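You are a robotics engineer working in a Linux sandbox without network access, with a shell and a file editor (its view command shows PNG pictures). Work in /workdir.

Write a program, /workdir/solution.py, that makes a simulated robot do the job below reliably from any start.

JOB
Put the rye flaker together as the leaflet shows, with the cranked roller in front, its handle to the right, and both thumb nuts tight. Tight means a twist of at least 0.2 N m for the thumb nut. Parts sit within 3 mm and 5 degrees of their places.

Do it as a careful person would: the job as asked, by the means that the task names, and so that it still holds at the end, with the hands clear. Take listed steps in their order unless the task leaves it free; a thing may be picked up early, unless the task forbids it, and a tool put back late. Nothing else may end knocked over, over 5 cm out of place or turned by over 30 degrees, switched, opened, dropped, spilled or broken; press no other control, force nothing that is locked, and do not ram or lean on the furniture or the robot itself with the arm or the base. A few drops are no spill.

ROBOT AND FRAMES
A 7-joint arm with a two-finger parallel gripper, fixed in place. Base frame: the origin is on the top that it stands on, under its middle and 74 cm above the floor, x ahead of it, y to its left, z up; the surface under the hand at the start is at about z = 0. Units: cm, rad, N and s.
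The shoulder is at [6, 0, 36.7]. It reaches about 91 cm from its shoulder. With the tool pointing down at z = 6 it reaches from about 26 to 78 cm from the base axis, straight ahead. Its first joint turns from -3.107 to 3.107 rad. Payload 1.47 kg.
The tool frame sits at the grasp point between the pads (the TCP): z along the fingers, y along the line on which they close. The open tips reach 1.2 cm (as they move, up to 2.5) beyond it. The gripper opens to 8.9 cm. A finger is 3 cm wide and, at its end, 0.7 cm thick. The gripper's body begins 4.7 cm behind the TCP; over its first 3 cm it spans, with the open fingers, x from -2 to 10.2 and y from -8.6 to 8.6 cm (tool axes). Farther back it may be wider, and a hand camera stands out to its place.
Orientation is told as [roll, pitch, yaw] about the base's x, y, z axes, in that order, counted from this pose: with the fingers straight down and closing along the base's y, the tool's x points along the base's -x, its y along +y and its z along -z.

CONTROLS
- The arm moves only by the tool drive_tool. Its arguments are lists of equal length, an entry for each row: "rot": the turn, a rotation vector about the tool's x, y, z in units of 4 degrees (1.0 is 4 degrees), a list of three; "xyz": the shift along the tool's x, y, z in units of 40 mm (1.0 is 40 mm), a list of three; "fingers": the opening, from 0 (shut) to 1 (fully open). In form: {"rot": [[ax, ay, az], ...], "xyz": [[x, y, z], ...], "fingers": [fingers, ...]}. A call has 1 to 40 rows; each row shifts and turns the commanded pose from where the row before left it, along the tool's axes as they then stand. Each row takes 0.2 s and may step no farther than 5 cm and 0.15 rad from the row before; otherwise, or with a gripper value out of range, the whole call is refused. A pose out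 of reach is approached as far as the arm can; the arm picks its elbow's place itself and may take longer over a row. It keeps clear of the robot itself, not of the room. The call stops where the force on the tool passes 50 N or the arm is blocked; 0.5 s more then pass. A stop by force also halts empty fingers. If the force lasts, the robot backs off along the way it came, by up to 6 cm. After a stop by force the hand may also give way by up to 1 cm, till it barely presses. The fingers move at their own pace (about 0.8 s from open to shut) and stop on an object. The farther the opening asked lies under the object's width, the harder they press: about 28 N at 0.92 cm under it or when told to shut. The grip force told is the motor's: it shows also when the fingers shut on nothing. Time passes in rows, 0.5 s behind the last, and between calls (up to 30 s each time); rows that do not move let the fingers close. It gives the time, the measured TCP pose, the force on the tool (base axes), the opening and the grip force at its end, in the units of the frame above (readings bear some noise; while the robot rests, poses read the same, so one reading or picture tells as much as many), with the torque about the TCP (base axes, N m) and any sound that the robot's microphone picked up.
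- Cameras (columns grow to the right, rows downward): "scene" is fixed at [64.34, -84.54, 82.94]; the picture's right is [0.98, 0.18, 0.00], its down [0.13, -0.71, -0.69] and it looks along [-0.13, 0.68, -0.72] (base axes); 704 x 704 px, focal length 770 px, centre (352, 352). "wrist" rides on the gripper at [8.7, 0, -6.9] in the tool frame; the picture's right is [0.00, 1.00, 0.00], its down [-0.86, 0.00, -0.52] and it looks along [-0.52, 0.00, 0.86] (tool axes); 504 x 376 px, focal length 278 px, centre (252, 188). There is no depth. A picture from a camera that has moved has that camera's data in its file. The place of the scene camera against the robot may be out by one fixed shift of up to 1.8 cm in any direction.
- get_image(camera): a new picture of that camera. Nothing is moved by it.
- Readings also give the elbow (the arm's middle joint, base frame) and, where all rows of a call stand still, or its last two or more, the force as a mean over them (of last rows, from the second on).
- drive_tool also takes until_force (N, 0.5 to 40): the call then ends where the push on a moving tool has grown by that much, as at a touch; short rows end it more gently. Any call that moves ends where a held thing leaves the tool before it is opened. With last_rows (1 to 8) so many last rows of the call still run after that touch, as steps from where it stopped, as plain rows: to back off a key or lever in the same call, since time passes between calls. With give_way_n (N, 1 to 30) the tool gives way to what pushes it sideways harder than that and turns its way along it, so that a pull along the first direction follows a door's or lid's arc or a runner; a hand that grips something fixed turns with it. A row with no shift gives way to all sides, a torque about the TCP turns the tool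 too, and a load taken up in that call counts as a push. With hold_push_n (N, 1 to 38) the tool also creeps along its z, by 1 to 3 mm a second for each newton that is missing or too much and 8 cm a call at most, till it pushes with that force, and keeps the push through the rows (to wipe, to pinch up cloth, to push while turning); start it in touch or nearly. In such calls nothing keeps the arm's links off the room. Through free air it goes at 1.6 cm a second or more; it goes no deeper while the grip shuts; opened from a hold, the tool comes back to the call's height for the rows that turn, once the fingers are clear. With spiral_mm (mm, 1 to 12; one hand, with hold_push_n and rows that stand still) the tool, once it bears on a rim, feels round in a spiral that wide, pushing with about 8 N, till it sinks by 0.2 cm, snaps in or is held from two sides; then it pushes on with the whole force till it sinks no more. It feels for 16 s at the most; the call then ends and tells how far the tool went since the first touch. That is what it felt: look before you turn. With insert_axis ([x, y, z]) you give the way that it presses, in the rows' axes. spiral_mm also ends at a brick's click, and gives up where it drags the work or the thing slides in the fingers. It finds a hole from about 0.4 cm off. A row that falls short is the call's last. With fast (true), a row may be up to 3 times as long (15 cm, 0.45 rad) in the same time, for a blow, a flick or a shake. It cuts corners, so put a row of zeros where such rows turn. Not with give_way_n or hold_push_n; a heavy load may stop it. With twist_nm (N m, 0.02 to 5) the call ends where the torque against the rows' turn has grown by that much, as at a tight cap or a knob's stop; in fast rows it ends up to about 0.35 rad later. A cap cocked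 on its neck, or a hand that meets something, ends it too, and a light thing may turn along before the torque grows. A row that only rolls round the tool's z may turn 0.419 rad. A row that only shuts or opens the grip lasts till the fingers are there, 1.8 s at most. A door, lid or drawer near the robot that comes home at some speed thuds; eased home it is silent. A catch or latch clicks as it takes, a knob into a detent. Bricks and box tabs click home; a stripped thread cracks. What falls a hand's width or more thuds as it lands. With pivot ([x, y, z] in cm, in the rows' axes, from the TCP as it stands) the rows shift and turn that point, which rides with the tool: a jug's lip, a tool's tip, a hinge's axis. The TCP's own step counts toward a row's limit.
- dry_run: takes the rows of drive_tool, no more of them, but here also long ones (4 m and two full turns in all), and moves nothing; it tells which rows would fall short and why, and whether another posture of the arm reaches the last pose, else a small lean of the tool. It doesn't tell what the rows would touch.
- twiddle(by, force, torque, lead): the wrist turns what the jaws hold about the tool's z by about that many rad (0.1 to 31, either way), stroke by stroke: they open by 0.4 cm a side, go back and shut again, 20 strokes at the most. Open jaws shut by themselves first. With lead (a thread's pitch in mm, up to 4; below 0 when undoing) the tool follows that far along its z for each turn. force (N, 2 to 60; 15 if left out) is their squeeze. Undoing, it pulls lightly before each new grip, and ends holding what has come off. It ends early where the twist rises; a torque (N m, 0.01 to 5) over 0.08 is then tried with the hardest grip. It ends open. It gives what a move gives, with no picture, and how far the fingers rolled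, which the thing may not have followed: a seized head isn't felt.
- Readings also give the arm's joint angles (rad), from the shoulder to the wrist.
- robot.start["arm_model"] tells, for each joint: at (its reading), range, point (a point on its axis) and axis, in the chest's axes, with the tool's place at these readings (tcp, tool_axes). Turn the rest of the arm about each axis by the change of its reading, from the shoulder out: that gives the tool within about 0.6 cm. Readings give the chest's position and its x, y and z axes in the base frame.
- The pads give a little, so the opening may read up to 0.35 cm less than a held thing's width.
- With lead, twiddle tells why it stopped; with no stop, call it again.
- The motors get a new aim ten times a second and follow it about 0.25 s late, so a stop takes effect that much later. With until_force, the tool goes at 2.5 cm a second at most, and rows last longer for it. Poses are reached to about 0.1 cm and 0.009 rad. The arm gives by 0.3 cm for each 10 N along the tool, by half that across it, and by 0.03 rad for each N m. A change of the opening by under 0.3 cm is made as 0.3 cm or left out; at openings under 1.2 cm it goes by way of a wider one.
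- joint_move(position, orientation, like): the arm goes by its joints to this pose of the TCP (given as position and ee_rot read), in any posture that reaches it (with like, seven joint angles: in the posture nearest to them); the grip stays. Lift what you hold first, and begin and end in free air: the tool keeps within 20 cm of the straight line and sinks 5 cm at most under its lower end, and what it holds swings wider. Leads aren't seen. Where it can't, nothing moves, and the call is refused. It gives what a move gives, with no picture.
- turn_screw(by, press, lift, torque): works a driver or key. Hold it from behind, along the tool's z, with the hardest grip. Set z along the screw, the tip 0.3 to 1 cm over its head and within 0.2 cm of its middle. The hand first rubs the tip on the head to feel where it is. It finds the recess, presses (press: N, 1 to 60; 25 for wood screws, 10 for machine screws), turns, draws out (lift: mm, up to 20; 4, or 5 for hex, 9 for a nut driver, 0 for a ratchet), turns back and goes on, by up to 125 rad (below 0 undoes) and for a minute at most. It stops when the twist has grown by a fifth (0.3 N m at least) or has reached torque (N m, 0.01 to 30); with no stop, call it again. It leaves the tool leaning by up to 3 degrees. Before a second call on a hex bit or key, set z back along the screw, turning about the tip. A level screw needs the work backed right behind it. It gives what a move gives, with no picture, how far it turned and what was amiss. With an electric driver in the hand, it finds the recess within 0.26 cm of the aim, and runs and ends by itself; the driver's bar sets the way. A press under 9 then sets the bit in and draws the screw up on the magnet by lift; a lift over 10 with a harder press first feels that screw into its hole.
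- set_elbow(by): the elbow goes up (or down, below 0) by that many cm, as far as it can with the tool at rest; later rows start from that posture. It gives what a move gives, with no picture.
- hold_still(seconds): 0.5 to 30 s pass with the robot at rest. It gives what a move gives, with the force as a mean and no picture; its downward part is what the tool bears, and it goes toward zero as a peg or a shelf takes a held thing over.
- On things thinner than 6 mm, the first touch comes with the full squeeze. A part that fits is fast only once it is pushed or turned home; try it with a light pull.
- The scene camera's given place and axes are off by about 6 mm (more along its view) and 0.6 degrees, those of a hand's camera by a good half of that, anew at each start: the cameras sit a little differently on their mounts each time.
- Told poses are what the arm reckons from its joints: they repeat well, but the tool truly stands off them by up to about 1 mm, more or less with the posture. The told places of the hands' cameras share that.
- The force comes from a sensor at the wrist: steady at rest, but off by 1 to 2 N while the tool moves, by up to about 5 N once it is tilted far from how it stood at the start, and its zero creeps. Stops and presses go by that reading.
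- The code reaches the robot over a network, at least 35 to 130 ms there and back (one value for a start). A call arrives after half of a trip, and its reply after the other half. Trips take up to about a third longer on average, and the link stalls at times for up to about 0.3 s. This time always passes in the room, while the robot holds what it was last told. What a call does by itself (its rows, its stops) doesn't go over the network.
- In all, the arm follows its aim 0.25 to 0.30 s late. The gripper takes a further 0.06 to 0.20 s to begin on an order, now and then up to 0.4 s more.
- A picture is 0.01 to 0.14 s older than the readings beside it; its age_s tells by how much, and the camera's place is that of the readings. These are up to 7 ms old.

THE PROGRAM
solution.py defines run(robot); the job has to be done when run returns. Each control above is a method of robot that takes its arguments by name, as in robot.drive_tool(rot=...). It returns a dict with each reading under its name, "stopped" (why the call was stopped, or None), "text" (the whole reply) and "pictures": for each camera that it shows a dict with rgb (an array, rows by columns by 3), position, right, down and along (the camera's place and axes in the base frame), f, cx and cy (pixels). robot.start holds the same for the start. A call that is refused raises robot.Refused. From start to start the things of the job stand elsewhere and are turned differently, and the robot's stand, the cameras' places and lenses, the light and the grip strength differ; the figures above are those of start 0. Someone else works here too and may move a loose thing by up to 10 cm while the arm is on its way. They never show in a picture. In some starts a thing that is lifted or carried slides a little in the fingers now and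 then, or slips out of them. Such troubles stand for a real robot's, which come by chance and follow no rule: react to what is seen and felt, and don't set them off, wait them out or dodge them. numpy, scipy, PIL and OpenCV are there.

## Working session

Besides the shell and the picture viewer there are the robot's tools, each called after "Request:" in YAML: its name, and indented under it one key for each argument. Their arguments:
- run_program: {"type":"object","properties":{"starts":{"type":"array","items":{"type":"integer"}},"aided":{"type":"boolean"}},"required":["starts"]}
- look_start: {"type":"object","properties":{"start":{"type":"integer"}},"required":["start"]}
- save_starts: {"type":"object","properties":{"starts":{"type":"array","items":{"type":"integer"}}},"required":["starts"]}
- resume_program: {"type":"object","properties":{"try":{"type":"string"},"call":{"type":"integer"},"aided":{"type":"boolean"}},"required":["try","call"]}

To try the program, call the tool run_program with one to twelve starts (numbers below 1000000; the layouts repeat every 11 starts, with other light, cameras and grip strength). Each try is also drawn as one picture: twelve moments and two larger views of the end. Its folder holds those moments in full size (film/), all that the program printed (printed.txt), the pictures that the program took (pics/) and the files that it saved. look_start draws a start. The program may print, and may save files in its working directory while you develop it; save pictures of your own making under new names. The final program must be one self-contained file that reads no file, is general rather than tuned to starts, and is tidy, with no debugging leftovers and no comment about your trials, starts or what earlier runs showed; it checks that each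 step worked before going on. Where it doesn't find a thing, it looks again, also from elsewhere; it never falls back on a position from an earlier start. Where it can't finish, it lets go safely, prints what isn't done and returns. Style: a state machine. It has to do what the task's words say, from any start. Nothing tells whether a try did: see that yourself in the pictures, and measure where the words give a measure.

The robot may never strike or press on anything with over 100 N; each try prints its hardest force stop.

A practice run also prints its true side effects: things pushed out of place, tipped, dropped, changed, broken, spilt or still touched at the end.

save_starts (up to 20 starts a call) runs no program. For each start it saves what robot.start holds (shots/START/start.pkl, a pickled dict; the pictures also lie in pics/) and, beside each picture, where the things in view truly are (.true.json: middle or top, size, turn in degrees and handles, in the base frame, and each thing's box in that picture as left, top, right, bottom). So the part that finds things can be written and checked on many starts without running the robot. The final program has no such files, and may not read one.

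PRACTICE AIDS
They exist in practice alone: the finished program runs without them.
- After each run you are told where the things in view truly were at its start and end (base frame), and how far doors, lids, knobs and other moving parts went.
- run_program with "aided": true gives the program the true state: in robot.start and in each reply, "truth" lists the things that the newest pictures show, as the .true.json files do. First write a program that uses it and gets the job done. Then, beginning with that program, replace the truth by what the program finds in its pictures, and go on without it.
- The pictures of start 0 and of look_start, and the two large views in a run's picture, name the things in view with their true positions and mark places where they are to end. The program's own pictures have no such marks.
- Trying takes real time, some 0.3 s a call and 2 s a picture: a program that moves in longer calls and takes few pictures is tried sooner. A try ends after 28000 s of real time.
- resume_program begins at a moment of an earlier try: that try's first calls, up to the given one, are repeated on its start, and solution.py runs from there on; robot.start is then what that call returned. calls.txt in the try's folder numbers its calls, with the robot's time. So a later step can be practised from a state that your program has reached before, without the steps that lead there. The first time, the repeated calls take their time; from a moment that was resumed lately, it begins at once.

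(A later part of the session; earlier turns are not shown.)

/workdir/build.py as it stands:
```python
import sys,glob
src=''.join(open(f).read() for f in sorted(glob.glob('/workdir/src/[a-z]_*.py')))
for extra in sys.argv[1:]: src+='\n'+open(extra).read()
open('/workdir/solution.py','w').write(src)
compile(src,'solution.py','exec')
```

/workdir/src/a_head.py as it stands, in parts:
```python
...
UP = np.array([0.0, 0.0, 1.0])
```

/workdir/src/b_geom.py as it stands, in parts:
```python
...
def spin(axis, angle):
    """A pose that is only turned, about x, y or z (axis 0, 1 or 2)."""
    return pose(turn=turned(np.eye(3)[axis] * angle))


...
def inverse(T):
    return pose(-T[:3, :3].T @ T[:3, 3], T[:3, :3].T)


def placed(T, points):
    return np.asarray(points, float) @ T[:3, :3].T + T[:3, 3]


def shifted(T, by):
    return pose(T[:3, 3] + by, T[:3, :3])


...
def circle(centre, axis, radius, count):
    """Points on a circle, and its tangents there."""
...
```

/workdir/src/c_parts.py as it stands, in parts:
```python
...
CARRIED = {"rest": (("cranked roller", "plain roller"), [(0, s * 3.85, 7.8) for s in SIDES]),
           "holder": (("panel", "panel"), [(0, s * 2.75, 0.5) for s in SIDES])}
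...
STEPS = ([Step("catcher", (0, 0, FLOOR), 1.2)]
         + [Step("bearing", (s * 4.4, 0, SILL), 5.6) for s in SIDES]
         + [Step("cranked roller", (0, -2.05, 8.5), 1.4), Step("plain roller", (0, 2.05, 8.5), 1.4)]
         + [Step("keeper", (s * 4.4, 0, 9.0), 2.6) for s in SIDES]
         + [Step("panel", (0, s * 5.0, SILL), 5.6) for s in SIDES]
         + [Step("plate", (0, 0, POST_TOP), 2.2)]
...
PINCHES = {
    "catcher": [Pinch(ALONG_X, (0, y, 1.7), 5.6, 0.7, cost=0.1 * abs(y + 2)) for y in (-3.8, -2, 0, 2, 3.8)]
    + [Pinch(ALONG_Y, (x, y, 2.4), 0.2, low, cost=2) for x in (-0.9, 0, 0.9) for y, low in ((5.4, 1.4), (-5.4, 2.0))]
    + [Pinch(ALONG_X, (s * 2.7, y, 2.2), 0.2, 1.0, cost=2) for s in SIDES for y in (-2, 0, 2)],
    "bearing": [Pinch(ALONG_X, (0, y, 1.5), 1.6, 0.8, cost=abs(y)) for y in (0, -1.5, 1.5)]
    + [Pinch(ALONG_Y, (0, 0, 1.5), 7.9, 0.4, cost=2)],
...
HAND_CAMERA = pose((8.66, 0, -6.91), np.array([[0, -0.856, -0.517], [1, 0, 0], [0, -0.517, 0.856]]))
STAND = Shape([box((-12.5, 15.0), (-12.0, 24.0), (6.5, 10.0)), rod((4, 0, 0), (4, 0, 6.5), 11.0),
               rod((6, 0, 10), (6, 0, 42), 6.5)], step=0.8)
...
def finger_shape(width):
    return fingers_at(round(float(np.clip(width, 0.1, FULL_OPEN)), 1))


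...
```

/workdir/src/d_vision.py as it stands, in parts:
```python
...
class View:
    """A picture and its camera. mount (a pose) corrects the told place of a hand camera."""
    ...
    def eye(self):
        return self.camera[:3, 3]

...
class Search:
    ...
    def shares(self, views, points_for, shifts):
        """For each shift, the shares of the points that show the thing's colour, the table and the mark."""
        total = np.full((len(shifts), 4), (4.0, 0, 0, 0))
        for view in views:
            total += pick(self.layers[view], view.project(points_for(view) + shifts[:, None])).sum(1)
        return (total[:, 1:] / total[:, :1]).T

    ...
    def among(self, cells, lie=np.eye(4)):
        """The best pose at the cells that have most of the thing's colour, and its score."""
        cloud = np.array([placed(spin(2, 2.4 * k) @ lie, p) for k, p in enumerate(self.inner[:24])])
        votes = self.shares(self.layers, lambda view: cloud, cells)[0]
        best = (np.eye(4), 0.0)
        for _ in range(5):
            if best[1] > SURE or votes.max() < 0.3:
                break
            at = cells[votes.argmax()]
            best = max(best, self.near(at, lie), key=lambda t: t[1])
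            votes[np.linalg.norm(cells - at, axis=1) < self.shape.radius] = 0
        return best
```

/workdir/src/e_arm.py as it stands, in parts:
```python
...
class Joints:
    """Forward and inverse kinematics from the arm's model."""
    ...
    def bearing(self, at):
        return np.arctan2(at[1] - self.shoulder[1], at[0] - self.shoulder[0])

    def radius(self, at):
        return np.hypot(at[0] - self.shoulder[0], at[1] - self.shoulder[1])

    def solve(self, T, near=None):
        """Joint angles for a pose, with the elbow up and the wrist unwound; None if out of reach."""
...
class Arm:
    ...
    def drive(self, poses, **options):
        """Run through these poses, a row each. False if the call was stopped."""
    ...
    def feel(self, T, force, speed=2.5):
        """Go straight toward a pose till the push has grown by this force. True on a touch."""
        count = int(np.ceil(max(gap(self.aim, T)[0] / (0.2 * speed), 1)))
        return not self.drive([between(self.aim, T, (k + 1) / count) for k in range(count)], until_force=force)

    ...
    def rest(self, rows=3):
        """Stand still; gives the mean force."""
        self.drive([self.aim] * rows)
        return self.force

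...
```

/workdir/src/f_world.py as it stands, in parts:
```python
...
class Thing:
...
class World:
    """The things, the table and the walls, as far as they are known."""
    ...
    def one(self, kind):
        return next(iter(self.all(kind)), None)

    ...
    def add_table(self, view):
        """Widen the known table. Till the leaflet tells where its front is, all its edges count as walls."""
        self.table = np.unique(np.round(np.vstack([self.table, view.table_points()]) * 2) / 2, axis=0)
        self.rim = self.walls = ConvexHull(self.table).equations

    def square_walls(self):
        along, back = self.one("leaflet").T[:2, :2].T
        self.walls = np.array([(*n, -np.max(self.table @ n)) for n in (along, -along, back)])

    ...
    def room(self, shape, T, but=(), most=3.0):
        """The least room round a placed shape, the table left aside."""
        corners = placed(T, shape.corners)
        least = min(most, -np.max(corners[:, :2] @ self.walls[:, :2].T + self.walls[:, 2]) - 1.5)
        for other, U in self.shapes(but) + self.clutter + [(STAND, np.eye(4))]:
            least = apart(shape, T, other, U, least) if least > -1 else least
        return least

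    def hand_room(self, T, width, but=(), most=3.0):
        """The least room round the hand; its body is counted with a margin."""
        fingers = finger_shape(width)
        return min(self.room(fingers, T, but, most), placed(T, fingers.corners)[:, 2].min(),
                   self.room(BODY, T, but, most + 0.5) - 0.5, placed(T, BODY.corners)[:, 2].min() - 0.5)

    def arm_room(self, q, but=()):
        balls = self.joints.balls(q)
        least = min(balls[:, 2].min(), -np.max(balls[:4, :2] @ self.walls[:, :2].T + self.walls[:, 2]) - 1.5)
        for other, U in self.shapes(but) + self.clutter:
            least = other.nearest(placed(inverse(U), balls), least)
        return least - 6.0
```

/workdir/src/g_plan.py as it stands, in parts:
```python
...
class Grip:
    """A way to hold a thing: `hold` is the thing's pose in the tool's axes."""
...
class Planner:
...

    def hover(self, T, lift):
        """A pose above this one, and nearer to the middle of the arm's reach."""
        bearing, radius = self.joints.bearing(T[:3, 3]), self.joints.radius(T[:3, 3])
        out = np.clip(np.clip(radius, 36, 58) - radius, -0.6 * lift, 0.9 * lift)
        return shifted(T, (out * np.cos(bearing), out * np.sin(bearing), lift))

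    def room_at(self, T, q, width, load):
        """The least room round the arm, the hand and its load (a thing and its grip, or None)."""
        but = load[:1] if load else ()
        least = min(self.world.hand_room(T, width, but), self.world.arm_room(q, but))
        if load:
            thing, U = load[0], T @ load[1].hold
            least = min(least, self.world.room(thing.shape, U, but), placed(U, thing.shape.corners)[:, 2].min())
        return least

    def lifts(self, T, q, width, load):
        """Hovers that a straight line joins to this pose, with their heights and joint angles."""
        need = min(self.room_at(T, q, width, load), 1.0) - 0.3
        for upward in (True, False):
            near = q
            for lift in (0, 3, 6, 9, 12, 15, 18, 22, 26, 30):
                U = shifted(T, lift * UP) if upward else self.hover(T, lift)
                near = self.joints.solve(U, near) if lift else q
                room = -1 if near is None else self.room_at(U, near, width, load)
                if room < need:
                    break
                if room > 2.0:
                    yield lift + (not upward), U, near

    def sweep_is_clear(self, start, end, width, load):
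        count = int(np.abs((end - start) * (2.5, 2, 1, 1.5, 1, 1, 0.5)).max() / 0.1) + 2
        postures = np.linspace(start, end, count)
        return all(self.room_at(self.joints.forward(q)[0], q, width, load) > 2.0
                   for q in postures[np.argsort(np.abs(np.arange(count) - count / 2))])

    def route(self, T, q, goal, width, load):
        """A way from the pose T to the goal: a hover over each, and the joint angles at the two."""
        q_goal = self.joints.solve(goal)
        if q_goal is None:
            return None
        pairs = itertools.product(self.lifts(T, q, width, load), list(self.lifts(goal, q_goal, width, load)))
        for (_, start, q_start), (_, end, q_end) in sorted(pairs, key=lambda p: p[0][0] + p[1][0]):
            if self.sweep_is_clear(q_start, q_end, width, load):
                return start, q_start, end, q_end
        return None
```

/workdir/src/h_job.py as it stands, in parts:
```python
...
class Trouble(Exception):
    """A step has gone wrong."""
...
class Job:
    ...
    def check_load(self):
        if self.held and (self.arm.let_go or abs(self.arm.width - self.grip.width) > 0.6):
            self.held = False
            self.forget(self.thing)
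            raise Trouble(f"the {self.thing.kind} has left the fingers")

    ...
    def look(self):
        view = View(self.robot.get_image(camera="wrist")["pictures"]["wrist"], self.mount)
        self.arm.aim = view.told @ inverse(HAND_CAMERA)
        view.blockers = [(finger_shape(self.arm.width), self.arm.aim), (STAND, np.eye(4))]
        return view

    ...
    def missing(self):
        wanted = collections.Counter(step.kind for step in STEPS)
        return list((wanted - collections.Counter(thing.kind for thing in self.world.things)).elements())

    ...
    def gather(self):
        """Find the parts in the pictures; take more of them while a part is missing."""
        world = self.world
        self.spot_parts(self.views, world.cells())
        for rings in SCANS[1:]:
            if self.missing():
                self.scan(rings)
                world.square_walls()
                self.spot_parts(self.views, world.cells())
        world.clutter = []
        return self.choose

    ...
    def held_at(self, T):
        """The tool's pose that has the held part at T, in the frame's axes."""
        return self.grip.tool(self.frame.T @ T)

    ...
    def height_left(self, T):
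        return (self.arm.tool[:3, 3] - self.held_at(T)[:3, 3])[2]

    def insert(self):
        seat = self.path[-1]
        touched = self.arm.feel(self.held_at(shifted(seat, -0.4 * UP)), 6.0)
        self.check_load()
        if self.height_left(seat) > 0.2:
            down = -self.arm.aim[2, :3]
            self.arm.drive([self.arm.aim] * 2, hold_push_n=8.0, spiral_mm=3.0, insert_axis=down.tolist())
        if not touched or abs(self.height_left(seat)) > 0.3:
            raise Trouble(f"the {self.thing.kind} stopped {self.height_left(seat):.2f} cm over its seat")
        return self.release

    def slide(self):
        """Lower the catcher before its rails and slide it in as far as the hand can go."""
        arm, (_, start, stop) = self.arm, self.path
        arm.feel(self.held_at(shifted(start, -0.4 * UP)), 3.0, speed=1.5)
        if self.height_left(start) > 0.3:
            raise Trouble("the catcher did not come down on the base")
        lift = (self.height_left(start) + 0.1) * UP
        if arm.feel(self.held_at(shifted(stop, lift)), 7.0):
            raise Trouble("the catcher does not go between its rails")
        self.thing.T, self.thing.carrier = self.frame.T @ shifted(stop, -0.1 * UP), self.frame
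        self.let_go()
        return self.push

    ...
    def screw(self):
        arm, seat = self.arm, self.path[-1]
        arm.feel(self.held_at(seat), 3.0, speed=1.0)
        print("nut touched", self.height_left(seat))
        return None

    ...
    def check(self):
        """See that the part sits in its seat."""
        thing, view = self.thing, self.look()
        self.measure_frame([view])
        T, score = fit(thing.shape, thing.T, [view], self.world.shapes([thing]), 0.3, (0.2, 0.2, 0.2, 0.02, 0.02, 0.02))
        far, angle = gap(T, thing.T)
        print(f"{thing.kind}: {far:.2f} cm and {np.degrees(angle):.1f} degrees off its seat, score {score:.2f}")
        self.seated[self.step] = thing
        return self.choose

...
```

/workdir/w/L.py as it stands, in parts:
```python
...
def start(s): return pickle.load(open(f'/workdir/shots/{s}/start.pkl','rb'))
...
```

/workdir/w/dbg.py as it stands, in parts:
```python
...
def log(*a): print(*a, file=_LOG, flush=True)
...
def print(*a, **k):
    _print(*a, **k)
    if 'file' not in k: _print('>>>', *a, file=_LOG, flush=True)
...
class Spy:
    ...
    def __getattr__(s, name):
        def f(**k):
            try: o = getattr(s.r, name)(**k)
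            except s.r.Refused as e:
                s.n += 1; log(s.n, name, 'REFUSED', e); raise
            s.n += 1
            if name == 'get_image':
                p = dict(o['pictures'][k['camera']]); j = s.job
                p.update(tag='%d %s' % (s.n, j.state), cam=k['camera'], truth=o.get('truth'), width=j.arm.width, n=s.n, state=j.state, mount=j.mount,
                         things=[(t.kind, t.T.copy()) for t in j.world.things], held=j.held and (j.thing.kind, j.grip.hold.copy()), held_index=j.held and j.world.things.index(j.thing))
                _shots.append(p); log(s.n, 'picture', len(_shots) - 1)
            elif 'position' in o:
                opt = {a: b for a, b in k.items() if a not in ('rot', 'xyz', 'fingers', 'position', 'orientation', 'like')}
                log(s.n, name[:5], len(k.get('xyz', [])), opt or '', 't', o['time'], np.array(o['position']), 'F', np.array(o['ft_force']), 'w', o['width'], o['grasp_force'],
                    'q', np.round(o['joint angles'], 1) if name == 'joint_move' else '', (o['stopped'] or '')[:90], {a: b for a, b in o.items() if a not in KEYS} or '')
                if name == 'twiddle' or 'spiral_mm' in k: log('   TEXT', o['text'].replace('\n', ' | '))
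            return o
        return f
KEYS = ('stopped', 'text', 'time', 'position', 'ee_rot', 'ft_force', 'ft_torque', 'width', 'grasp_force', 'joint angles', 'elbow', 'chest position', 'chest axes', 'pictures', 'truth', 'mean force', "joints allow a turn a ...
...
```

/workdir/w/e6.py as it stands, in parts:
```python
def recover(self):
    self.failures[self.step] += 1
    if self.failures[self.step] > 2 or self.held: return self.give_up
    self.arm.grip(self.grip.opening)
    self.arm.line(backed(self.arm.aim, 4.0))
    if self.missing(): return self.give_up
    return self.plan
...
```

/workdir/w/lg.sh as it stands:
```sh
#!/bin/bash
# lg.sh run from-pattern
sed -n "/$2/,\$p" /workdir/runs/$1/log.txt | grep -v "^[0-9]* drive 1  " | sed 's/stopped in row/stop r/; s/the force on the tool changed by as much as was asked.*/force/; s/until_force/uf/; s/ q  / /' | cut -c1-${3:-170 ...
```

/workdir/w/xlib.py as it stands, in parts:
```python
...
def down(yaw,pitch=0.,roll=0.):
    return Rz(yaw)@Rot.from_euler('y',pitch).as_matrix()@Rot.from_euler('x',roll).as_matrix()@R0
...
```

```bash
cd /workdir && w/lg.sh 013_start3 "== take bear" 260; w/lg.sh 013_start0 "== take bear" 150 | grep -A3 "== insert" | grep -v "^--\|== rel"; tail -8 runs/013_start0/log.txt | cut -c1-300
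```

```text
== take bearing bearing
79 drive 2  t 151.0 [43.19 17.49  7.85] F [-0.1 -0.1  0. ] w 3.64 0.0  
80 drive 9 {'uf': 5.0} t 153.5 [43.18 17.48  3.34] F [0.4 0.  0. ] w 3.64 0.1  
82 drive 2  t 156.1 [43.17 17.48  3.31] F [-0.3 -0.6  0.5] w 1.61 28.1  
83 picture 19
    fit bearing score 0.79 d [-0.09 -0.04  0.02] r [ 0.04 -0.81 -0.07]
    fit bearing score 0.86 d [-0.15 -0.03  0.08] r [ 0.08 -1.04 -0.12]
84 drive 4  t 157.8 [43.18 17.45  7.25] F [ 0.2 -0.1 -2.8] w 1.61 28.0  
== carry bearing bearing
85 drive 6  t 159.7 [43.14 17.34 17.1 ] F [ 0.2 -0.2 -0.4] w 0.49 0.1 stop r 5: the held thing left the tool; the commanded pose is now the measured one {'stopped in row 5': 'the held thing left the tool; the commanded pose is now the measured one'}
>>> trouble: the bearing has left the fingers
== recover bearing bearing
87 drive 2  t 162.1 [43.15 17.35 21.16] F [0.2 0.1 0. ] w 3.6 0.1  
== give_up bearing bearing
>>> not done: bearing, bearing, cranked roller, plain roller, keeper, keeper, panel, panel, plate, nut, nut, hopper
== insert bearing bearing
128 drive 13 {'uf': 6.0} t 197.5 [ 45.94 -10.43  14.86] F [-0.4  0.1 -3. ] w 1.59 28.4 stop r 3: force
129 drive 2 {'hold_push_n': 8.0, 'spiral_mm': 3.0, 'insert_axis': [-0.1690186411035191, -0.0011165930355164454, 0.9856122220120407]} t 203.2 [ 45.83 -
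   TEXT time: 203.2 | position: [45.83, -10.44, 9.5] | ee_rot: [0.004, 0.182, -2.422] | ft_force: [-0.4, 0.3, -2.6] | mean force: [-0.54, 0.44, -0.55]
== insert bearing bearing
152 drive 13 {'uf': 6.0} t 237.7 [ 51.79 -16.93   9.35] F [ 0.6  0.  -2.5] w 1.59 28.0 stop r 13: force
155 drive 7  t 241.6 [ 51.77 -16.92  16.37] F [ 0.4 -0.1 -0.5] w 2.56 0.2  
== insert cranked roller cranked roller
174 drive 5 {'uf': 6.0} t 265.6 [ 47.51 -15.04   9.48] F [ 0.2 -0.3 -3.2] w 3.96 28.1 stop r 5: force
177 drive 7  t 269.6 [ 47.47 -14.98  16.5 ] F [ 0.3 -0.1 -0.5] w 4.92 0.1  
== insert plain roller plain roller
196 drive 5 {'uf': 6.0} t 294.9 [ 50.45 -12.26  11.97] F [ 0.   0.1 -2.7] w 3.0 27.8 stop r 5: force
199 drive 7  t 298.6 [ 50.46 -12.27  18.97] F [ 0.   0.1 -0.4] w 3.96 0.0  
== insert keeper keeper
219 drive 7 {'uf': 6.0} t 322.8 [ 46.11 -10.26  12.25] F [0.2 0.  0.2] w 1.59 27.7 stop r 7: force
222 drive 7  t 326.4 [ 46.09 -10.3   19.21] F [ 0.  -0.1 -0.3] w 2.48 0.0  
== insert keeper keeper
241 drive 7 {'uf': 6.0} t 348.3 [ 51.81 -16.94  14.36] F [ 0.1  0.1 -0.5] w 1.59 27.5 stop r 3: force
242 drive 2 {'hold_push_n': 8.0, 'spiral_mm': 3.0, 'insert_axis': [-0.0021446272324168367, 0.0007777662690705629, 0.9999973978234467]} t 366.6 [ 51.85
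   TEXT time: 366.6 | position: [51.85, -16.9, 12.08] | ee_rot: [0.0, 0.009, 0.684] | ft_force: [-1.3, 0.5, 6.2] | mean force: [0.53, -0.84, 6.3] | ft
244 drive 1  t 368.8 [ 51.83 -16.92  12.07] F [ 0.2  0.  -0.4] w 2.52 0.2 q   
245 drive 7  t 370.8 [ 51.81 -16.91  18.75] F [-0.2  0.3 -0.4] w 2.52 0.1 q   
>>> trouble: a straight move fell short
== recover keeper keeper
246 drive 1  t 371.7 [ 51.81 -16.91  18.74] F [-0.2  0.3 -0.4] w 3.6 0.0 q   
247 drive 2  t 372.7 [ 51.83 -16.93  22.69] F [ 0.1 -0.2 -0.4] w 3.6 0.2 q   
== plan keeper keeper
    grip pitch 0 w 1.6 cost 0.00 park False at [ 51.83 -16.99   9.07]
```

```bash
cd /workdir && grep TEXT runs/013_start0/log.txt | tail -1 | cut -c300-; python3 - <<'E'
s=open('src/h_job.py').read()
s=s.replace('''insert_axis=down.tolist())
''','''insert_axis=down.tolist())
            self.arm.aim = self.arm.tool
''')
s=s.replace("self.held_at(shifted(seat, -0.4 * UP)), 6.0)","self.held_at(shifted(seat, -0.5 * UP)), 8.0)")
open('src/h_job.py','w').write(s)
s=open('w/dbg.py').read()
s=s.replace("'position', 'orientation', 'like')}","'position', 'orientation', 'like', 'insert_axis')}")
s=s.replace("log('   TEXT', o['text'].replace('\\n', ' | '))","log('   TEXT', o['text'].split('chest axes')[-1].split('\\n', 1)[-1].replace('\\n', ' | '), o['ft_torque'])")
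s=s.replace("if a not in KEYS}","if a not in KEYS and 'stopped' not in a}")
open('w/dbg.py','w').write(s)
s=open('src/h_job.py').read()
s=s.replace('''        print(f"{thing.kind}: {far:.2f}''','''        log(f"{thing.kind}: {far:.2f}''')
open('src/h_job.py','w').write(s)
E
python3 build.py w/dbg.py w/e6.py
```

```text
5.09, 61.5] | joints allow a turn about the tool's z of: [1.571, -5.934] | the tool went since the first touch: [0.0, 0.02, -0.04] | chest position: [-0.01, -0.0, 36.7] | chest axes: [[1.0, 0.0, 0.0001], [0.0, 1.0, 0.0], [-0.0001, 0.0, 1.0]]
```

Request:
run_program:
  starts: [0,1,7]
  aided: true

```text
start 0: the program ran to its end; ended at 407 s after 269 calls; force stops 0; side effects: none; picture: runs/014_start0/film.png
truly, at the start (base frame, cm): flaker frame middle [47.2, -15.1, 6.9], turned -49.0 degrees; enamel catcher middle [20.9, -5.9, 1.7], turned -131.0 degrees; bronze bearing middle [38.3, -6.5, 1.5], turned 151.0 degrees; black keeper middle [36.5, 22.7, 1.3], turned -60.0 degrees; green panel middle [43.8, 0.8, 3.3], turned -43.0 degrees; bronze bearing middle [55.8, 4.8, 1.5], turned 35.0 degrees; black keeper middle [46.9, 12.9, 1.3], turned -124.0 degrees; green panel middle [47.6, 4.9, 3.3], turned -43.0 degrees; cranked roller middle [70.9, -22.4, 5.4], turned -43.0 degrees; plain roller middle [74.0, -14.8, 7.8], turned -43.0 degrees; top plate middle [61.9, -38.9, 1.1], turned 44.0 degrees; copper hopper middle [76.5, -44.4, 3.6], turned -41.0 degrees; thumb nut middle [50.2, -29.2, 0.8], turned -90.0 degrees; thumb nut middle [60.1, -24.7, 0.8], turned -52.0 degrees; cereal bowl middle [31.4, 47.0, 3.4], turned -45.0 degrees
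truly, at the end (base frame, cm): flaker frame middle [47.2, -15.1, 6.9], turned -49.0 degrees; enamel catcher middle [48.1, -14.3, 3.1], turned -49.0 degrees; bronze bearing middle [51.8, -16.9, 7.5], turned -49.0 degrees; black keeper middle [51.8, -16.9, 10.3], turned 131.0 degrees; green panel middle [43.8, 0.8, 3.3], turned -43.0 degrees; bronze bearing middle [46.1, -10.3, 7.5], turned -49.0 degrees; black keeper middle [46.0, -10.3, 10.3], turned 131.0 degrees; green panel middle [45.2, -16.9, 8.8], turned -49.0 degrees; cranked roller middle [49.4, -17.2, 6.1], turned -49.0 degrees; plain roller middle [50.5, -12.3, 8.5], turned 132.0 degrees; top plate middle [61.9, -38.9, 1.1], turned 44.0 degrees; copper hopper middle [76.5, -44.4, 3.6], turned -41.0 degrees; thumb nut middle [50.2, -29.2, 0.8], turned -90.0 degrees; thumb nut middle [60.1, -24.7, 0.8], turned -52.0 degrees; panel holder middle [45.7, 2.9, 1.1], turned -43.0 degrees; roller rest middle [71.3, -17.6, 4.0], turned -43.0 degrees
trouble: a straight move fell short
no way to bring the panel to its seat
not done: panel, panel, plate, nut, nut, hopper

start 1: the program ran to its end; ended at 603 s after 387 calls; force stops 0; side effects: gk flaker plate is still touched; picture: runs/014_start1/film.png
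truly, at the start (base frame, cm): flaker frame middle [46.4, -15.0, 6.9], turned 87.0 degrees; enamel catcher middle [81.6, -23.9, 1.7], turned 49.0 degrees; bronze bearing middle [64.4, -5.8, 1.5], turned -8.0 degrees; black keeper middle [52.9, -37.6, 1.3], turned -85.0 degrees; green panel middle [59.4, -25.5, 3.3], turned -180.0 degrees; bronze bearing middle [74.1, -7.5, 1.5], turned 2.0 degrees; black keeper middle [49.6, -1.4, 1.3], turned 121.0 degrees; green panel middle [59.5, -31.0, 3.3], turned -180.0 degrees; cranked roller middle [19.8, -27.6, 5.4], turned 173.0 degrees; plain roller middle [21.8, -35.6, 7.8], turned 173.0 degrees; top plate middle [23.7, -5.8, 1.1], turned -55.0 degrees; copper hopper middle [1.8, -25.0, 3.6], turned -24.0 degrees; thumb nut middle [40.6, -31.0, 0.8], turned 97.0 degrees; thumb nut middle [31.0, -17.6, 0.8], turned -21.0 degrees; roller rest middle [22.3, -31.8, 4.0], turned 173.0 degrees; panel holder middle [59.5, -28.2, 1.1], turned -180.0 degrees
truly, at the end (base frame, cm): flaker frame middle [46.4, -15.0, 6.9], turned 87.0 degrees; enamel catcher middle [45.2, -14.9, 3.1], turned 87.0 degrees; bronze bearing middle [43.9, -19.3, 7.5], turned -93.0 degrees; black keeper middle [44.4, -10.5, 10.3], turned 86.0 degrees; green panel middle [49.1, -15.2, 8.8], turned -94.0 degrees; bronze bearing middle [44.4, -10.5, 7.5], turned -93.0 degrees; black keeper middle [43.9, -19.3, 10.3], turned 87.0 degrees; green panel middle [39.1, -14.6, 8.8], turned -94.0 degrees; cranked roller middle [46.4, -12.0, 6.1], turned 87.0 degrees; plain roller middle [42.1, -14.7, 8.5], turned 87.0 degrees; top plate middle [23.6, -5.9, 5.1], turned -55.0 degrees; copper hopper middle [1.8, -25.0, 3.6], turned -24.0 degrees; thumb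 nut middle [40.6, -31.0, 0.8], turned 97.0 degrees; thumb nut middle [31.0, -17.6, 0.8], turned -21.0 degrees; roller rest middle [22.3, -31.8, 4.0], turned 173.0 degrees; panel holder middle [59.5, -28.2, 1.1], turned -179.0 degrees
trouble: no free way
not done: plate, nut, nut, hopper

start 7: the program ran to its end; ended at 299 s after 174 calls; force stops 0; side effects: none; picture: runs/014_start7/film.png
truly, at the start (base frame, cm): flaker frame middle [54.6, -29.5, 6.9], turned 178.0 degrees; enamel catcher middle [76.0, -28.8, 1.7], turned 100.0 degrees; bronze bearing middle [38.6, -35.7, 1.5], turned -168.0 degrees; black keeper middle [46.7, -44.8, 1.3], turned -65.0 degrees; green panel middle [70.9, -36.3, 3.3], turned 176.0 degrees; bronze bearing middle [67.4, -16.8, 1.5], turned -99.0 degrees; black keeper middle [76.4, -10.6, 1.3], turned -117.0 degrees; green panel middle [70.6, -41.8, 3.3], turned 176.0 degrees; cranked roller middle [23.6, -37.5, 5.4], turned -180.0 degrees; plain roller middle [26.7, -45.2, 7.8], turned -180.0 degrees; top plate middle [25.6, -25.7, 1.1], turned -74.0 degrees; copper hopper middle [5.7, -41.8, 3.6], turned -66.0 degrees; thumb nut middle [45.8, -15.9, 0.8], turned 180.0 degrees; thumb nut middle [44.4, -30.4, 0.8], turned -50.0 degrees; roller rest middle [26.6, -41.3, 4.0], turned -180.0 degrees; leaflet middle [50.3, -59.5, 13.3], turned 179.0 degrees
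truly, at the end (base frame, cm): flaker frame middle [54.6, -29.5, 6.9], turned 178.0 degrees; enamel catcher middle [54.6, -30.7, 3.1], turned 178.0 degrees; bronze bearing middle [16.6, -58.4, 0.8], turned -165.0 degrees; black keeper middle [46.7, -44.8, 1.3], turned -65.0 degrees; green panel middle [70.9, -36.3, 3.3], turned 176.0 degrees; bronze bearing middle [59.0, -31.9, 7.5], turned -2.0 degrees; black keeper middle [76.4, -10.6, 1.3], turned -117.0 degrees; green panel middle [70.6, -41.8, 3.3], turned 176.0 degrees; cranked roller middle [23.6, -37.5, 5.4], turned -180.0 degrees; plain roller middle [26.7, -45.2, 7.8], turned -180.0 degrees; top plate middle [25.6, -25.7, 1.1], turned -74.0 degrees; copper hopper middle [5.7, -41.8, 3.6], turned -66.0 degrees; thumb nut middle [45.8, -15.9, 0.8], turned 180.0 degrees; thumb nut middle [44.4, -30.4, 0.8], turned -50.0 degrees; roller rest middle [26.6, -41.3, 4.0], turned -180.0 degrees; leaflet middle [50.3, -59.5, 13.3], turned 179.0 degrees
trouble: the bearing has left the fingers
not done: bearing, cranked roller, plain roller, keeper, keeper, panel, panel, plate, nut, nut, hopper
```

```bash
cd /workdir && w/lg.sh 014_start0 "== take panel" 200; echo; tail -22 runs/014_start7/log.txt | cut -c1-200;  echo; w/lg.sh 014_start1 "== plan plate" 200
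```

```text
== take panel panel
250 drive 2  t 364.2 [47.63  4.89 11.47] F [ 0.3 -0.1 -0.3] w 2.48 0.1  
251 drive 9 {'uf': 5.0} t 366.5 [47.64  4.8   6.98] F [ 0.2 -0.1  0. ] w 2.48 0.0  
253 drive 2  t 368.6 [47.65  4.81  6.98] F [ 0.2  0.  -0.1] w 0.4 25.1  
254 picture 58
    fit panel score 0.97 d [-0.01 -0.01 -0.01] r [-0.03  0.31 -0.05]
    fit panel score 0.79 d [ 1.95 -0.01 -0.11] r [ 0.1  13.93  0.18]
255 drive 4  t 370.1 [47.56  4.77 10.97] F [ 0.5  0.2 -0.7] w 0.4 25.7  
== carry panel panel
256 drive 5  t 372.2 [47.56  4.77 20.06] F [ 0.2  0.1 -0.7] w 0.4 25.5  
257 joint 0  t 374.4 [ 45.26 -16.99  24.82] F [ 0.6  0.4 -0.5] w 0.4 26.0 q [-0.2 -0.  -0.2  2.3 -0.   0.9  0.5]  
258 drive 3  t 376.3 [ 45.25 -16.94  21.84] F [ 0.3 -0.5 -0.3] w 0.4 26.1  
== align panel panel
259 picture 59
    fit panel score 1.00 d [-0.14 -0.   -0.  ] r [ 0.03 -0.9  -0.02]
    fit panel score 1.00 d [-0.14  0.   -0.04] r [-0.01 -1.11 -0.08]
    hold ERR [-0.05 -0.03 -0.09] 0.4
    fit frame score 0.84 d [-0.03  0.04 -0.  ] r [ 0.01 -0.   -0.04]
    frame [ 48.94 -13.64   0.01] -48.74 ERR [0.05 0.03 0.01] 0.3
260 drive 5  t 378.2 [ 45.21 -16.96  18.87] F [ 0.5 -0.3 -0.5] w 0.4 25.6  
261 picture 60
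    fit panel score 0.99 d [ 0.    0.01 -0.01] r [-0.05 -0.07 -0.01]
    fit panel score 0.99 d [0.33 0.01 0.12] r [-0.11  2.84 -0.01]
    hold ERR [-0.03  0.05 -0.09] 0.4
    fit frame score 0.84 d [-0.01 -0.01 -0.  ] r [ 0.01 -0.    0.02]
    frame [ 48.93 -13.64   0.01] -48.72 ERR [0.04 0.01 0.01] 0.3
262 drive 3  t 379.7 [ 45.21 -16.93  18.43] F [ 0.4 -0.2 -0.9] w 0.4 25.6  
== insert panel panel
263 drive 13 {'uf': 8.0} t 380.9 [ 45.24 -16.91  17.79] F [ 0.4 -0.1 -0.8] w 0.4 25.6 stop r 3: force
264 drive 2 {'hold_push_n': 8.0, 'spiral_mm': 3.0} t 401.1 [ 45.15 -16.93  12.39] F [7.1 7.8 6.3] w 0.4 25.7  {'the tool went since the first touch': [-0.11, 0.02, -0.11]}
   TEXT : [[1.0, 0.0, 0.0001], [0.0, 1.0, 0.0], [-0.0001, 0.0, 1.0]] [0.37, 0.22, 0.38]
== release panel panel
267 drive 7  t 405.2 [ 44.68 -17.45  19.  ] F [ 0.2 -0.2 -0.6] w 1.28 0.0  
>>> trouble: a straight move fell short
== recover panel panel
269 drive 2  t 407.2 [ 44.56 -17.37  23.01] F [ 0.3 -0.2 -0.5] w 2.4 0.1  
== plan panel panel
>>> no way to bring the panel to its seat
    grip pitch 0 w 0.4 cost 0.00 park False at [ 45.17 -16.94   6.01]
== give_up panel panel
>>> not done: panel, panel, plate, nut, nut, hopper

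162 drive 1  t 283.4 [ 16.07 -58.21  10.68] F [-0.5 -0.3  0. ] w 3.56 0.0 q   
163 joint 0  t 285.2 [ 15.77 -57.21  13.36] F [0.5 0.3 0.1] w 3.56 0.1 q [-1.4  0.6 -0.   1.8  0.   0.8  0.5]  
164 drive 3  t 286.4 [ 16.04 -59.    10.31] F [0.7 0.3 0.2] w 3.56 0.0 q   
165 picture 37
    measure bearing True [ 0.02 -0.04 -0.  ] 0.1 ERR [-0.14 -0.08 -0.  ] -0.8
== take bearing bearing
166 drive 2  t 287.7 [ 16.   -58.97   7.81] F [ 0.  -0.2  0.7] w 3.56 0.1 q   
167 drive 9 {'until_force': 5.0} t 290.1 [ 16.01 -58.96   3.28] F [0.4 0.4 0.7] w 3.56 0.1 q   
168 drive 1  t 291.3 [ 16.01 -58.96   3.28] F [0.4 1.3 2.1] w 1.6 21.1 q   
169 drive 2  t 292.3 [ 16.01 -58.96   3.28] F [0.2 0.  0.6] w 1.6 20.9 q   
170 picture 38
    fit bearing score 0.81 d [-0.08  0.03  0.  ] r [-0.   -0.74  0.07]
    fit bearing score 0.81 d [-0.11  0.02  0.02] r [ 0.   -0.86  0.12]
171 drive 4  t 293.8 [ 16.03 -58.98   7.25] F [ 0.2  0.5 -2.5] w 1.6 20.4 q   
== carry bearing bearing
172 drive 9  t 296.9 [ 15.64 -57.16  25.4 ] F [0.2 0.7 0.3] w 0.36 0.1 q  stopped in row 9: the held thing left the tool; the commanded pose is now the measured one {'heard': 'thud'}
>>> trouble: the bearing has left the fingers
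== recover bearing bearing
173 drive 1  t 298.3 [ 15.63 -57.13  25.38] F [0.4 0.2 0.1] w 3.56 0.0 q   
174 drive 2  t 299.3 [ 15.63 -57.11  29.38] F [0.4 0.6 0.1] w 3.56 0.0 q   
== give_up bearing bearing
>>> not done: bearing, cranked roller, plain roller, keeper, keeper, panel, panel, plate, nut, nut, hopper

== plan plate panel
    grip pitch -10 w 5.3 cost 0.62 park False at [23.73 -5.9  -0.03]
== reach plate plate
375 joint 0  t 588.8 [24.47 -7.04 13.32] F [-0.2 -0.2  0.2] w 7.31 0.0 q [-0.4 -0.4  0.   3.1  0.2  0.6  0.4]  
376 drive 3  t 590.0 [24.52 -7.06 10.36] F [-0.3  0.   0.3] w 7.31 0.1  
377 picture 86
    measure plate True [-0.02  0.1   0.01] 0.2 ERR [-0.01  0.   -0.02] 0.8
== plan plate plate
    grip pitch -20 w 3.9 cost 1.05 park False at [23.71 -5.81 -0.02]
== reach plate plate
380 joint 0  t 595.1 [26.   -4.17 10.37] F [-0.1 -0.2  0.3] w 5.91 0.0 q [-0.2 -0.1  0.2  2.9 -0.4  0.6 -0.4]  
381 picture 87
    measure plate True [ 0.06 -0.01 -0.  ] 0.3 ERR [-0.05 -0.04 -0.02] 0.5
== take plate plate
382 drive 2  t 596.6 [25.37 -4.65  7.98] F [-0.2 -0.2 -0.1] w 5.91 0.0  
383 drive 9 {'uf': 5.0} t 599.0 [24.16 -5.54  3.74] F [-0.2 -0.1  0.2] w 5.91 0.1  
385 drive 2  t 601.3 [24.16 -5.54  3.74] F [-0.1 -0.2  0. ] w 3.89 28.3  
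386 picture 88
    fit plate score 0.72 d [-0.04  0.01 -0.02] r [ 0.11 -0.13 -0.04]
    fit plate score 0.71 d [-0.04  0.   -0.02] r [ 0.15 -0.13 -0.02]
387 drive 4  t 603.0 [24.12 -5.62  7.8 ] F [-0.2  0.1 -2.6] w 3.89 27.8  
== carry plate plate
>>> trouble: no free way
== recover plate plate
== give_up plate plate
>>> not done: plate, nut, nut, hopper
```

```bash
cd /workdir && cat >> w/L.py <<'E'
def rebuild(run,i):
    sh=load(run+'/'); p=sh[i]; st=pickle.load(open('/workdir/runs/%s/start.pkl'%run,'rb')); J=Joints(st); W=World(J); P=Planner(W)
    W.add_table(View(st['pictures']['scene']))
    for o in sh:
        if o['state'] in ('survey','gather'): W.add_table(View(o))
    W.things=[Thing(k,T) for k,T in p['things']]
    if W.one('leaflet'): W.square_walls()
    F=W.one('frame')
    for t in W.things:
        for c in W.things:
            if c.kind in CARRIED and t.kind in CARRIED[c.kind][0] and np.linalg.norm((t.at-c.at)[:2])<5: t.carrier=c
        if F and t is not F and any(s.kind==t.kind and np.linalg.norm(placed(F.T,s.seat)-t.at)<.5 for s in STEPS): t.carrier=F
    return sh,J,W,P
def view(p):
    v=View(p,p['mount'].copy()); v.tool=v.told@inverse(HAND_CAMERA); v.blockers=[(finger_shape(p['width']),v.tool),(STAND,np.eye(4))]; return v
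E
cat > w/t13.py <<'E'
exec(open('/workdir/w/L.py').read())
sh,J,W,P=rebuild('014_start1',88); v=view(sh[88]); t=W.one('plate'); tool=shifted(v.tool,4*UP)
g=Grip(inverse(v.tool)@t.T,PINCHES['plate'][0],-0.35); q=J.solve(tool); print(q)
load=(t,g); print(P.room_at(tool,q,3.9,load), [(l,U[:3,3]) for l,U,_ in P.lifts(tool,q,3.9,load)])
for up in (1,0):
  near=q
  for lift in (3,6,9,12,15,18):
    U=shifted(tool,lift*UP) if up else P.hover(tool,lift); near=J.solve(U,near); print(up,lift,near, near is not None and (round(W.hand_room(U,3.9,[t]),1),round(W.arm_room(near,[t]),1),round(W.room(t.shape,U@g.hold,[t]),1)))
    if near is None: break
E
python3 w/t13.py; grep -n "among\|mount\|missing\|cpu\|== surv\|== gath" runs/014_start1/log.txt | cut -c1-100 | head -40;  grep -h "off its" runs/014_start*/log.txt
```

```text
[-0.17  0.   -0.    2.98 -0.57  0.48 -0.24]
1.717238850633735 [(4, array([26.69, -6.33, 10.74]))]
1 3 [-0.19 -0.18  0.07  3.   -0.4   0.61 -0.38] (3.0, np.float64(7.8), np.float64(0.6))
1 6 [-0.16 -0.34  0.08  3.01 -0.3   0.77 -0.47] (3.0, np.float64(10.8), np.float64(0.6))
1 9 [-0.14 -0.48  0.08  2.99 -0.24  0.92 -0.52] (3.0, np.float64(13.8), np.float64(3.0))
1 12 [-0.07 -0.59  0.02  2.95 -0.24  1.07 -0.53] (3.0, np.float64(16.8), 3.0)
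1 15 None False
0 3 [-0.18 -0.09  0.04  2.91 -0.42  0.62 -0.38] (3.0, np.float64(7.8), np.float64(2.3))
0 6 [-0.18 -0.15  0.04  2.83 -0.35  0.75 -0.46] (3.0, np.float64(10.8), np.float64(1.5))
0 9 [-0.17 -0.17  0.04  2.73 -0.31  0.86 -0.52] (3.0, np.float64(13.8), np.float64(0.5))
0 12 [-0.17 -0.17  0.03  2.61 -0.29  0.97 -0.56] (3.0, np.float64(16.8), np.float64(2.1))
0 15 [-0.17 -0.15  0.02  2.49 -0.28  1.07 -0.6 ] (3.0, np.float64(19.8), 3.0)
0 18 [-0.17 -0.11  0.02  2.36 -0.27  1.16 -0.63] (3.0, np.float64(22.8), 3.0)
1:== survey None None
34:    among frame 0.73 [ 44.   -14.81   0.09]
35:   cpu 18.1
51:    mount [-0.01 -0.48  0.  ] [-0.21 -0.03 -0.06]
52:== gather None None
53:    among rest 0.76 [ 22.37 -31.89  -0.02]
54:    among holder 0.66 [ 59.67 -28.3   -0.01]
55:    among plate 0.90 [23.73 -5.9  -0.03]
56:    among catcher 0.78 [ 81.09 -23.32   0.02]
57:    among hopper 0.32 [68.1  23.81  0.  ]
58:    among bearing 0.82 [64.57 -5.78  0.03]
59:    among bearing 0.80 [74.23 -7.46  0.01]
60:    among keeper 0.88 [49.73 -1.49  0.01]
61:    among keeper 0.80 [ 53.05 -37.69   0.  ]
62:    among nut 0.85 [ 31.03 -17.66  -0.  ]
63:    among nut 0.87 [ 40.65 -31.11  -0.01]
90:    among hopper 0.29 [59.01 22.93 -0.  ]
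136:    among hopper 0.29 [28.65 22.51  0.  ]
137:   cpu 36.5
138:    leaflet [ 41.01 -42.05] -177 | frame [ 44.22 -14.91] 86 | rest [ 22.37 -31.89] 172 | cranked
141:   cpu 5.2
150:    among catcher 0.65 [ 81.08 -23.31   0.01]
175:   cpu 3.4
183:    among catcher 0.73 [40.62  9.99 -0.01]
238:    among bearing 0.85 [70.28 -1.97  0.02]
catcher: 0.08 cm and 0.3 degrees off its seat, score 0.70
bearing: 0.12 cm and 0.3 degrees off its seat, score 0.93
bearing: 0.16 cm and 0.1 degrees off its seat, score 0.96
cranked roller: 0.24 cm and 1.4 degrees off its seat, score 0.78
plain roller: 0.07 cm and 0.2 degrees off its seat, score 0.77
keeper: 0.02 cm and 0.1 degrees off its seat, score 0.83
keeper: 0.02 cm and 0.3 degrees off its seat, score 0.88
catcher: 0.03 cm and 0.9 degrees off its seat, score 0.55
bearing: 0.09 cm and 0.1 degrees off its seat, score 0.96
bearing: 0.05 cm and 0.2 degrees off its seat, score 0.95
cranked roller: 0.10 cm and 0.6 degrees off its seat, score 0.76
plain roller: 0.12 cm and 0.2 degrees off its seat, score 0.85
keeper: 0.02 cm and 0.1 degrees off its seat, score 0.88
keeper: 0.04 cm and 0.2 degrees off its seat, score 0.83
panel: 0.04 cm and 0.6 degrees off its seat, score 0.95
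panel: 0.01 cm and 0.1 degrees off its seat, score 0.96
catcher: 0.08 cm and 0.1 degrees off its seat, score 0.65
bearing: 0.02 cm and 0.2 degrees off its seat, score 0.96
```

```bash
cd /workdir && python3 w/show.py 014_start1 0,1,2,3,4,5,6,7,8,9,10,11 1.0 raw; sed -n 2,33p runs/014_start1/log.txt | grep joint | cut -c1-50
```

```text
5 joint 0  t 7.2 [ 36.17 -25.44  35.39] F [0.1 0. 
8 joint 0  t 10.2 [ 12.7  -38.85  35.35] F [0.1 0.
11 joint 0  t 13.0 [ -6.68 -34.94  35.31] F [0.1 0
14 joint 0  t 16.3 [ 28.   -31.33  35.32] F [-0.1 
15 joint 0  t 18.9 [45.48 -0.08 35.33] F [-0.1 -0.
18 joint 0  t 24.5 [37.1  10.32 34.47] F [ 0.  -0.
21 joint 0  t 29.2 [66.3   8.53 39.16] F [-0.4 -0.
25 joint 0  t 32.9 [ 64.51 -16.92  36.19] F [-0.2 
28 joint 0  t 35.4 [ 52.53 -39.37  36.25] F [-0.1 
31 joint 0  t 38.7 [ 29.53 -48.42  34.53] F [ 0.1 
```

View /workdir/w/a.png

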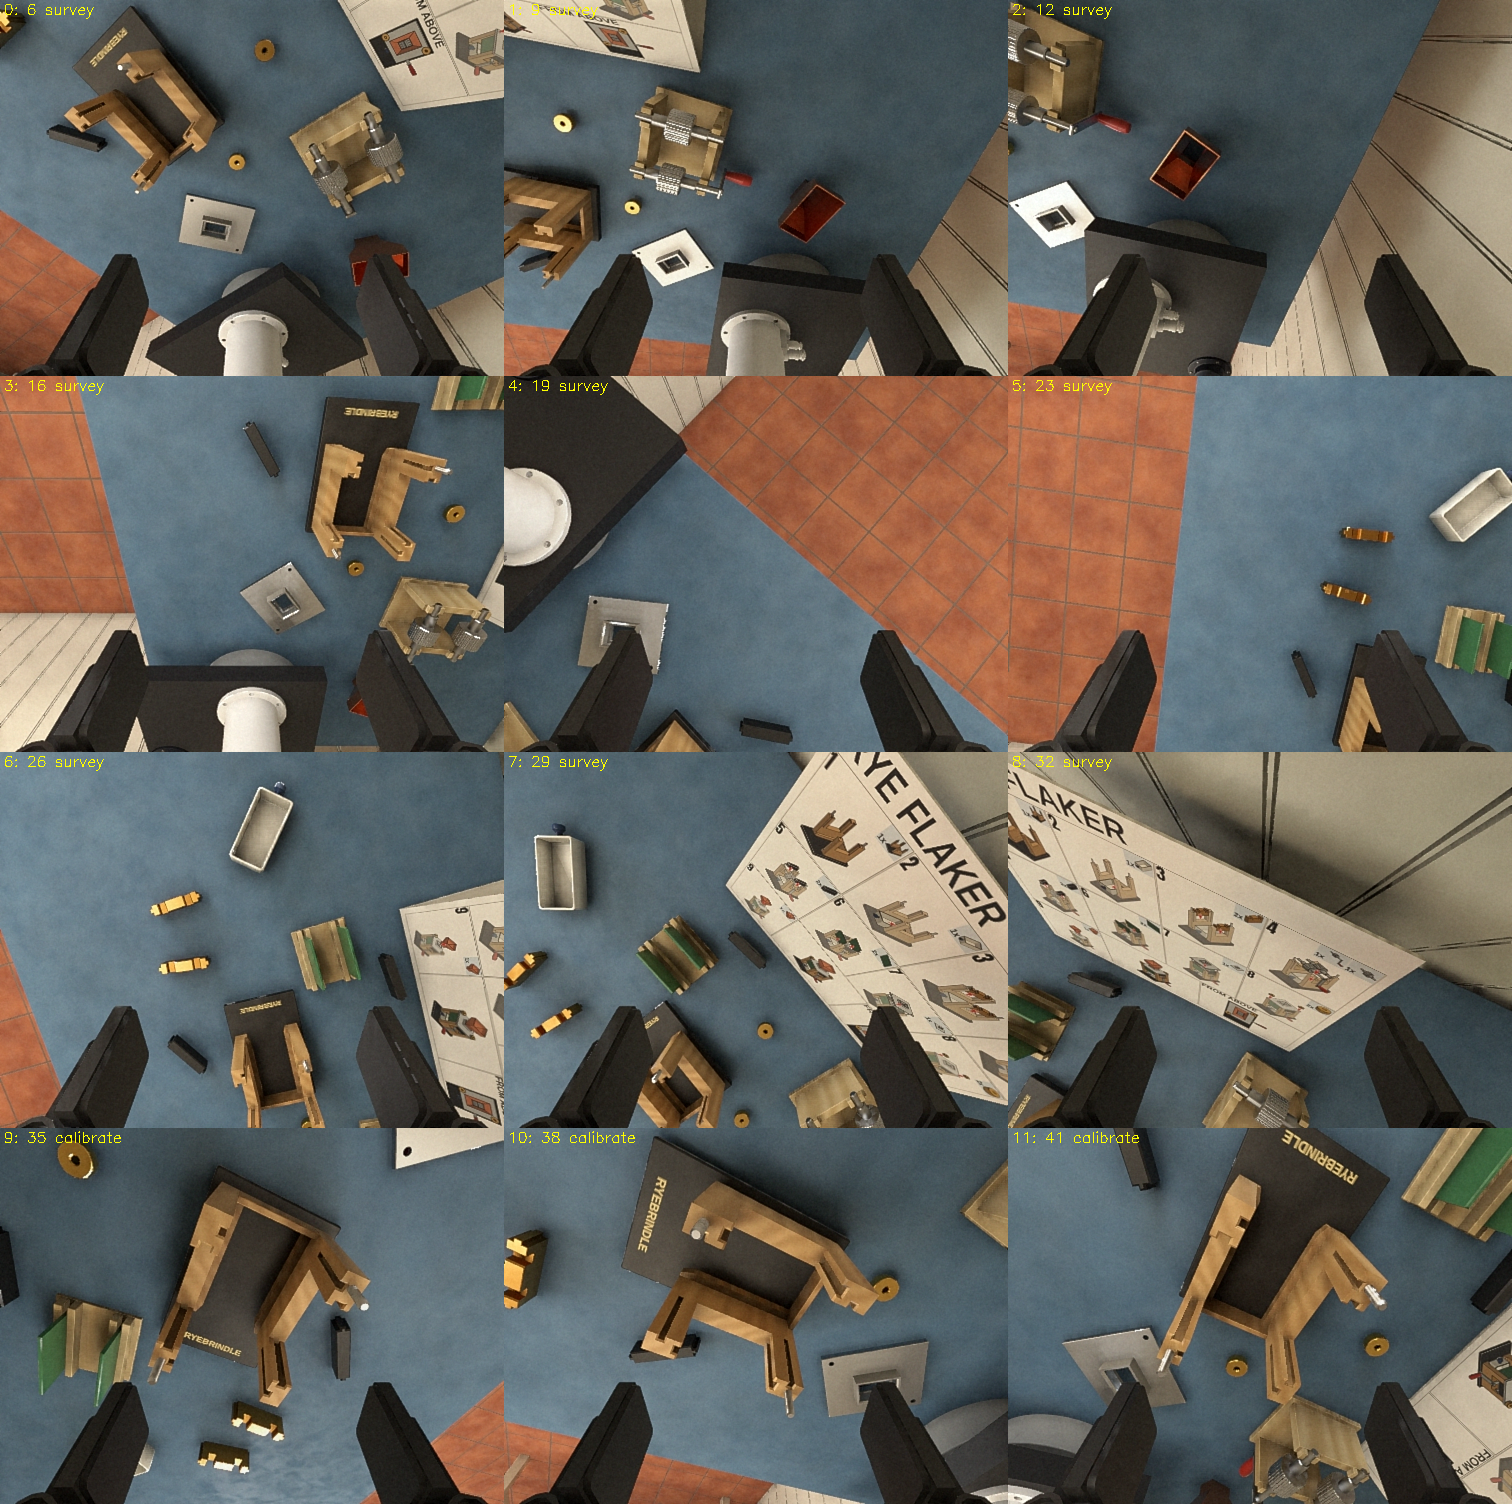

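```bash
cd /workdir && python3 - <<'E'
s=open('src/d_vision.py').read()
s=s.replace('''        votes = self.shares(self.layers, lambda view: cloud, cells)[0]
''','''        ring = circle(np.zeros(3), UP, self.shape.radius + 2, 12)[0]
        votes = self.shares(self.layers, lambda view: cloud, cells)[0]
        votes *= np.minimum(0.3 + self.shares(self.layers, lambda view: ring, cells)[1], 1)
''').replace("votes.max() < 0.3","votes.max() < 0.25")
open('src/d_vision.py','w').write(s)
s=open('src/g_plan.py').read()
a=s.index('    def hover'); b=s.index('    def room_at'); s=s[:a]+s[b:]
a=s.index('    def lifts'); b=s.index('    def sweep_is_clear')
s=s[:a]+'''    def lifts(self, T, q, width, load):
        """Hovers that a straight line joins to this pose: their costs, poses and joint angles."""
        here = min(self.room_at(T, q, width, load), 1.5)
        outward = spin(2, self.joints.bearing(T[:3, 3]))[:3, :3]
        inward = -np.sign(self.joints.radius(T[:3, 3]) - 47)
        best = {}
        for slant in ((0, 0), (0.4 * inward, 0), (0.9 * inward, 0), (0.6 * inward, 0.5), (0.6 * inward, -0.5)):
            near, cost = q, 3 * np.hypot(*slant)
            for lift in (0, 2, 4, 6, 8, 10, 12, 14, 16, 18, 21, 24, 27, 30):
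                U = shifted(T, lift * outward @ (*slant, 1))
                near = self.joints.solve(U, near) if lift else q
                room = -1 if near is None else self.room_at(U, near, width, load)
                if room < min(here, 0.5) - 0.15:
                    break
                cost += 6 * max(0.0, here - room)
                if room > 2.0 and cost + lift < best.get(lift, [np.inf])[0]:
                    best[lift] = cost + lift, U, near
            if 24 in best and best[24][0] < 26:
                break
        return list(best.values())

'''+s[b:]
s=s.replace("list(self.lifts(goal, q_goal, width, load))","self.lifts(goal, q_goal, width, load)")
open('src/g_plan.py','w').write(s)
s=open('src/h_job.py').read()
a=s.index('    def insert'); b=s.index('    def slide')
s=s[:a]+'''    def lower(self, T, within):
        """Lower the held part till it rests at T; where it catches, give way to the side or try beside."""
        arm, free, middle = self.arm, self.arm.rest(), self.arm.aim[:3, 3]
        beside = iter(circle(np.zeros(3), UP, radius, 6)[0][k] for radius in (0.2, 0.35) for k in (0, 3, 1, 4, 2, 5))
        for _ in range(12):
            arm.feel(shifted(arm.aim, -(self.height_left(T) + 0.6) * UP), 5.0, speed=2.0)
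            self.check_load()
            if self.height_left(T) < within:
                return
            touch = arm.aim
            arm.drive([shifted(touch, -0.2 * UP)] * 3)
            aside = (arm.force - free) * (1, 1, 0)
            if np.linalg.norm(aside) > 0.8:
                step = 0.09 * aside / np.linalg.norm(aside)
            else:
                step = (middle + next(beside) - touch[:3, 3]) * (1, 1, 0)
            arm.drive([shifted(touch, 0.15 * UP), shifted(touch, 0.15 * UP + step)])
        raise Trouble(f"the {self.thing.kind} stops {self.height_left(T):.1f} cm over its seat")

    def insert(self):
        self.lower(self.path[-1], 0.15)
        return self.release

'''+s[b:]
open('src/h_job.py','w').write(s)
s=open('w/e6.py').read()
s=s.replace("arm.feel(self.held_at(seat), 3.0, speed=1.0)","arm.feel(self.held_at(seat), 3.0, speed=1.0); self.look()")
s=s.replace("if self.missing(): return self.give_up","""if self.missing():
        self.seated[self.step] = None; return self.choose""")
open('w/e6.py','w').write(s)
E
python3 build.py w/dbg.py w/e6.py
```

```text
(no output)
```

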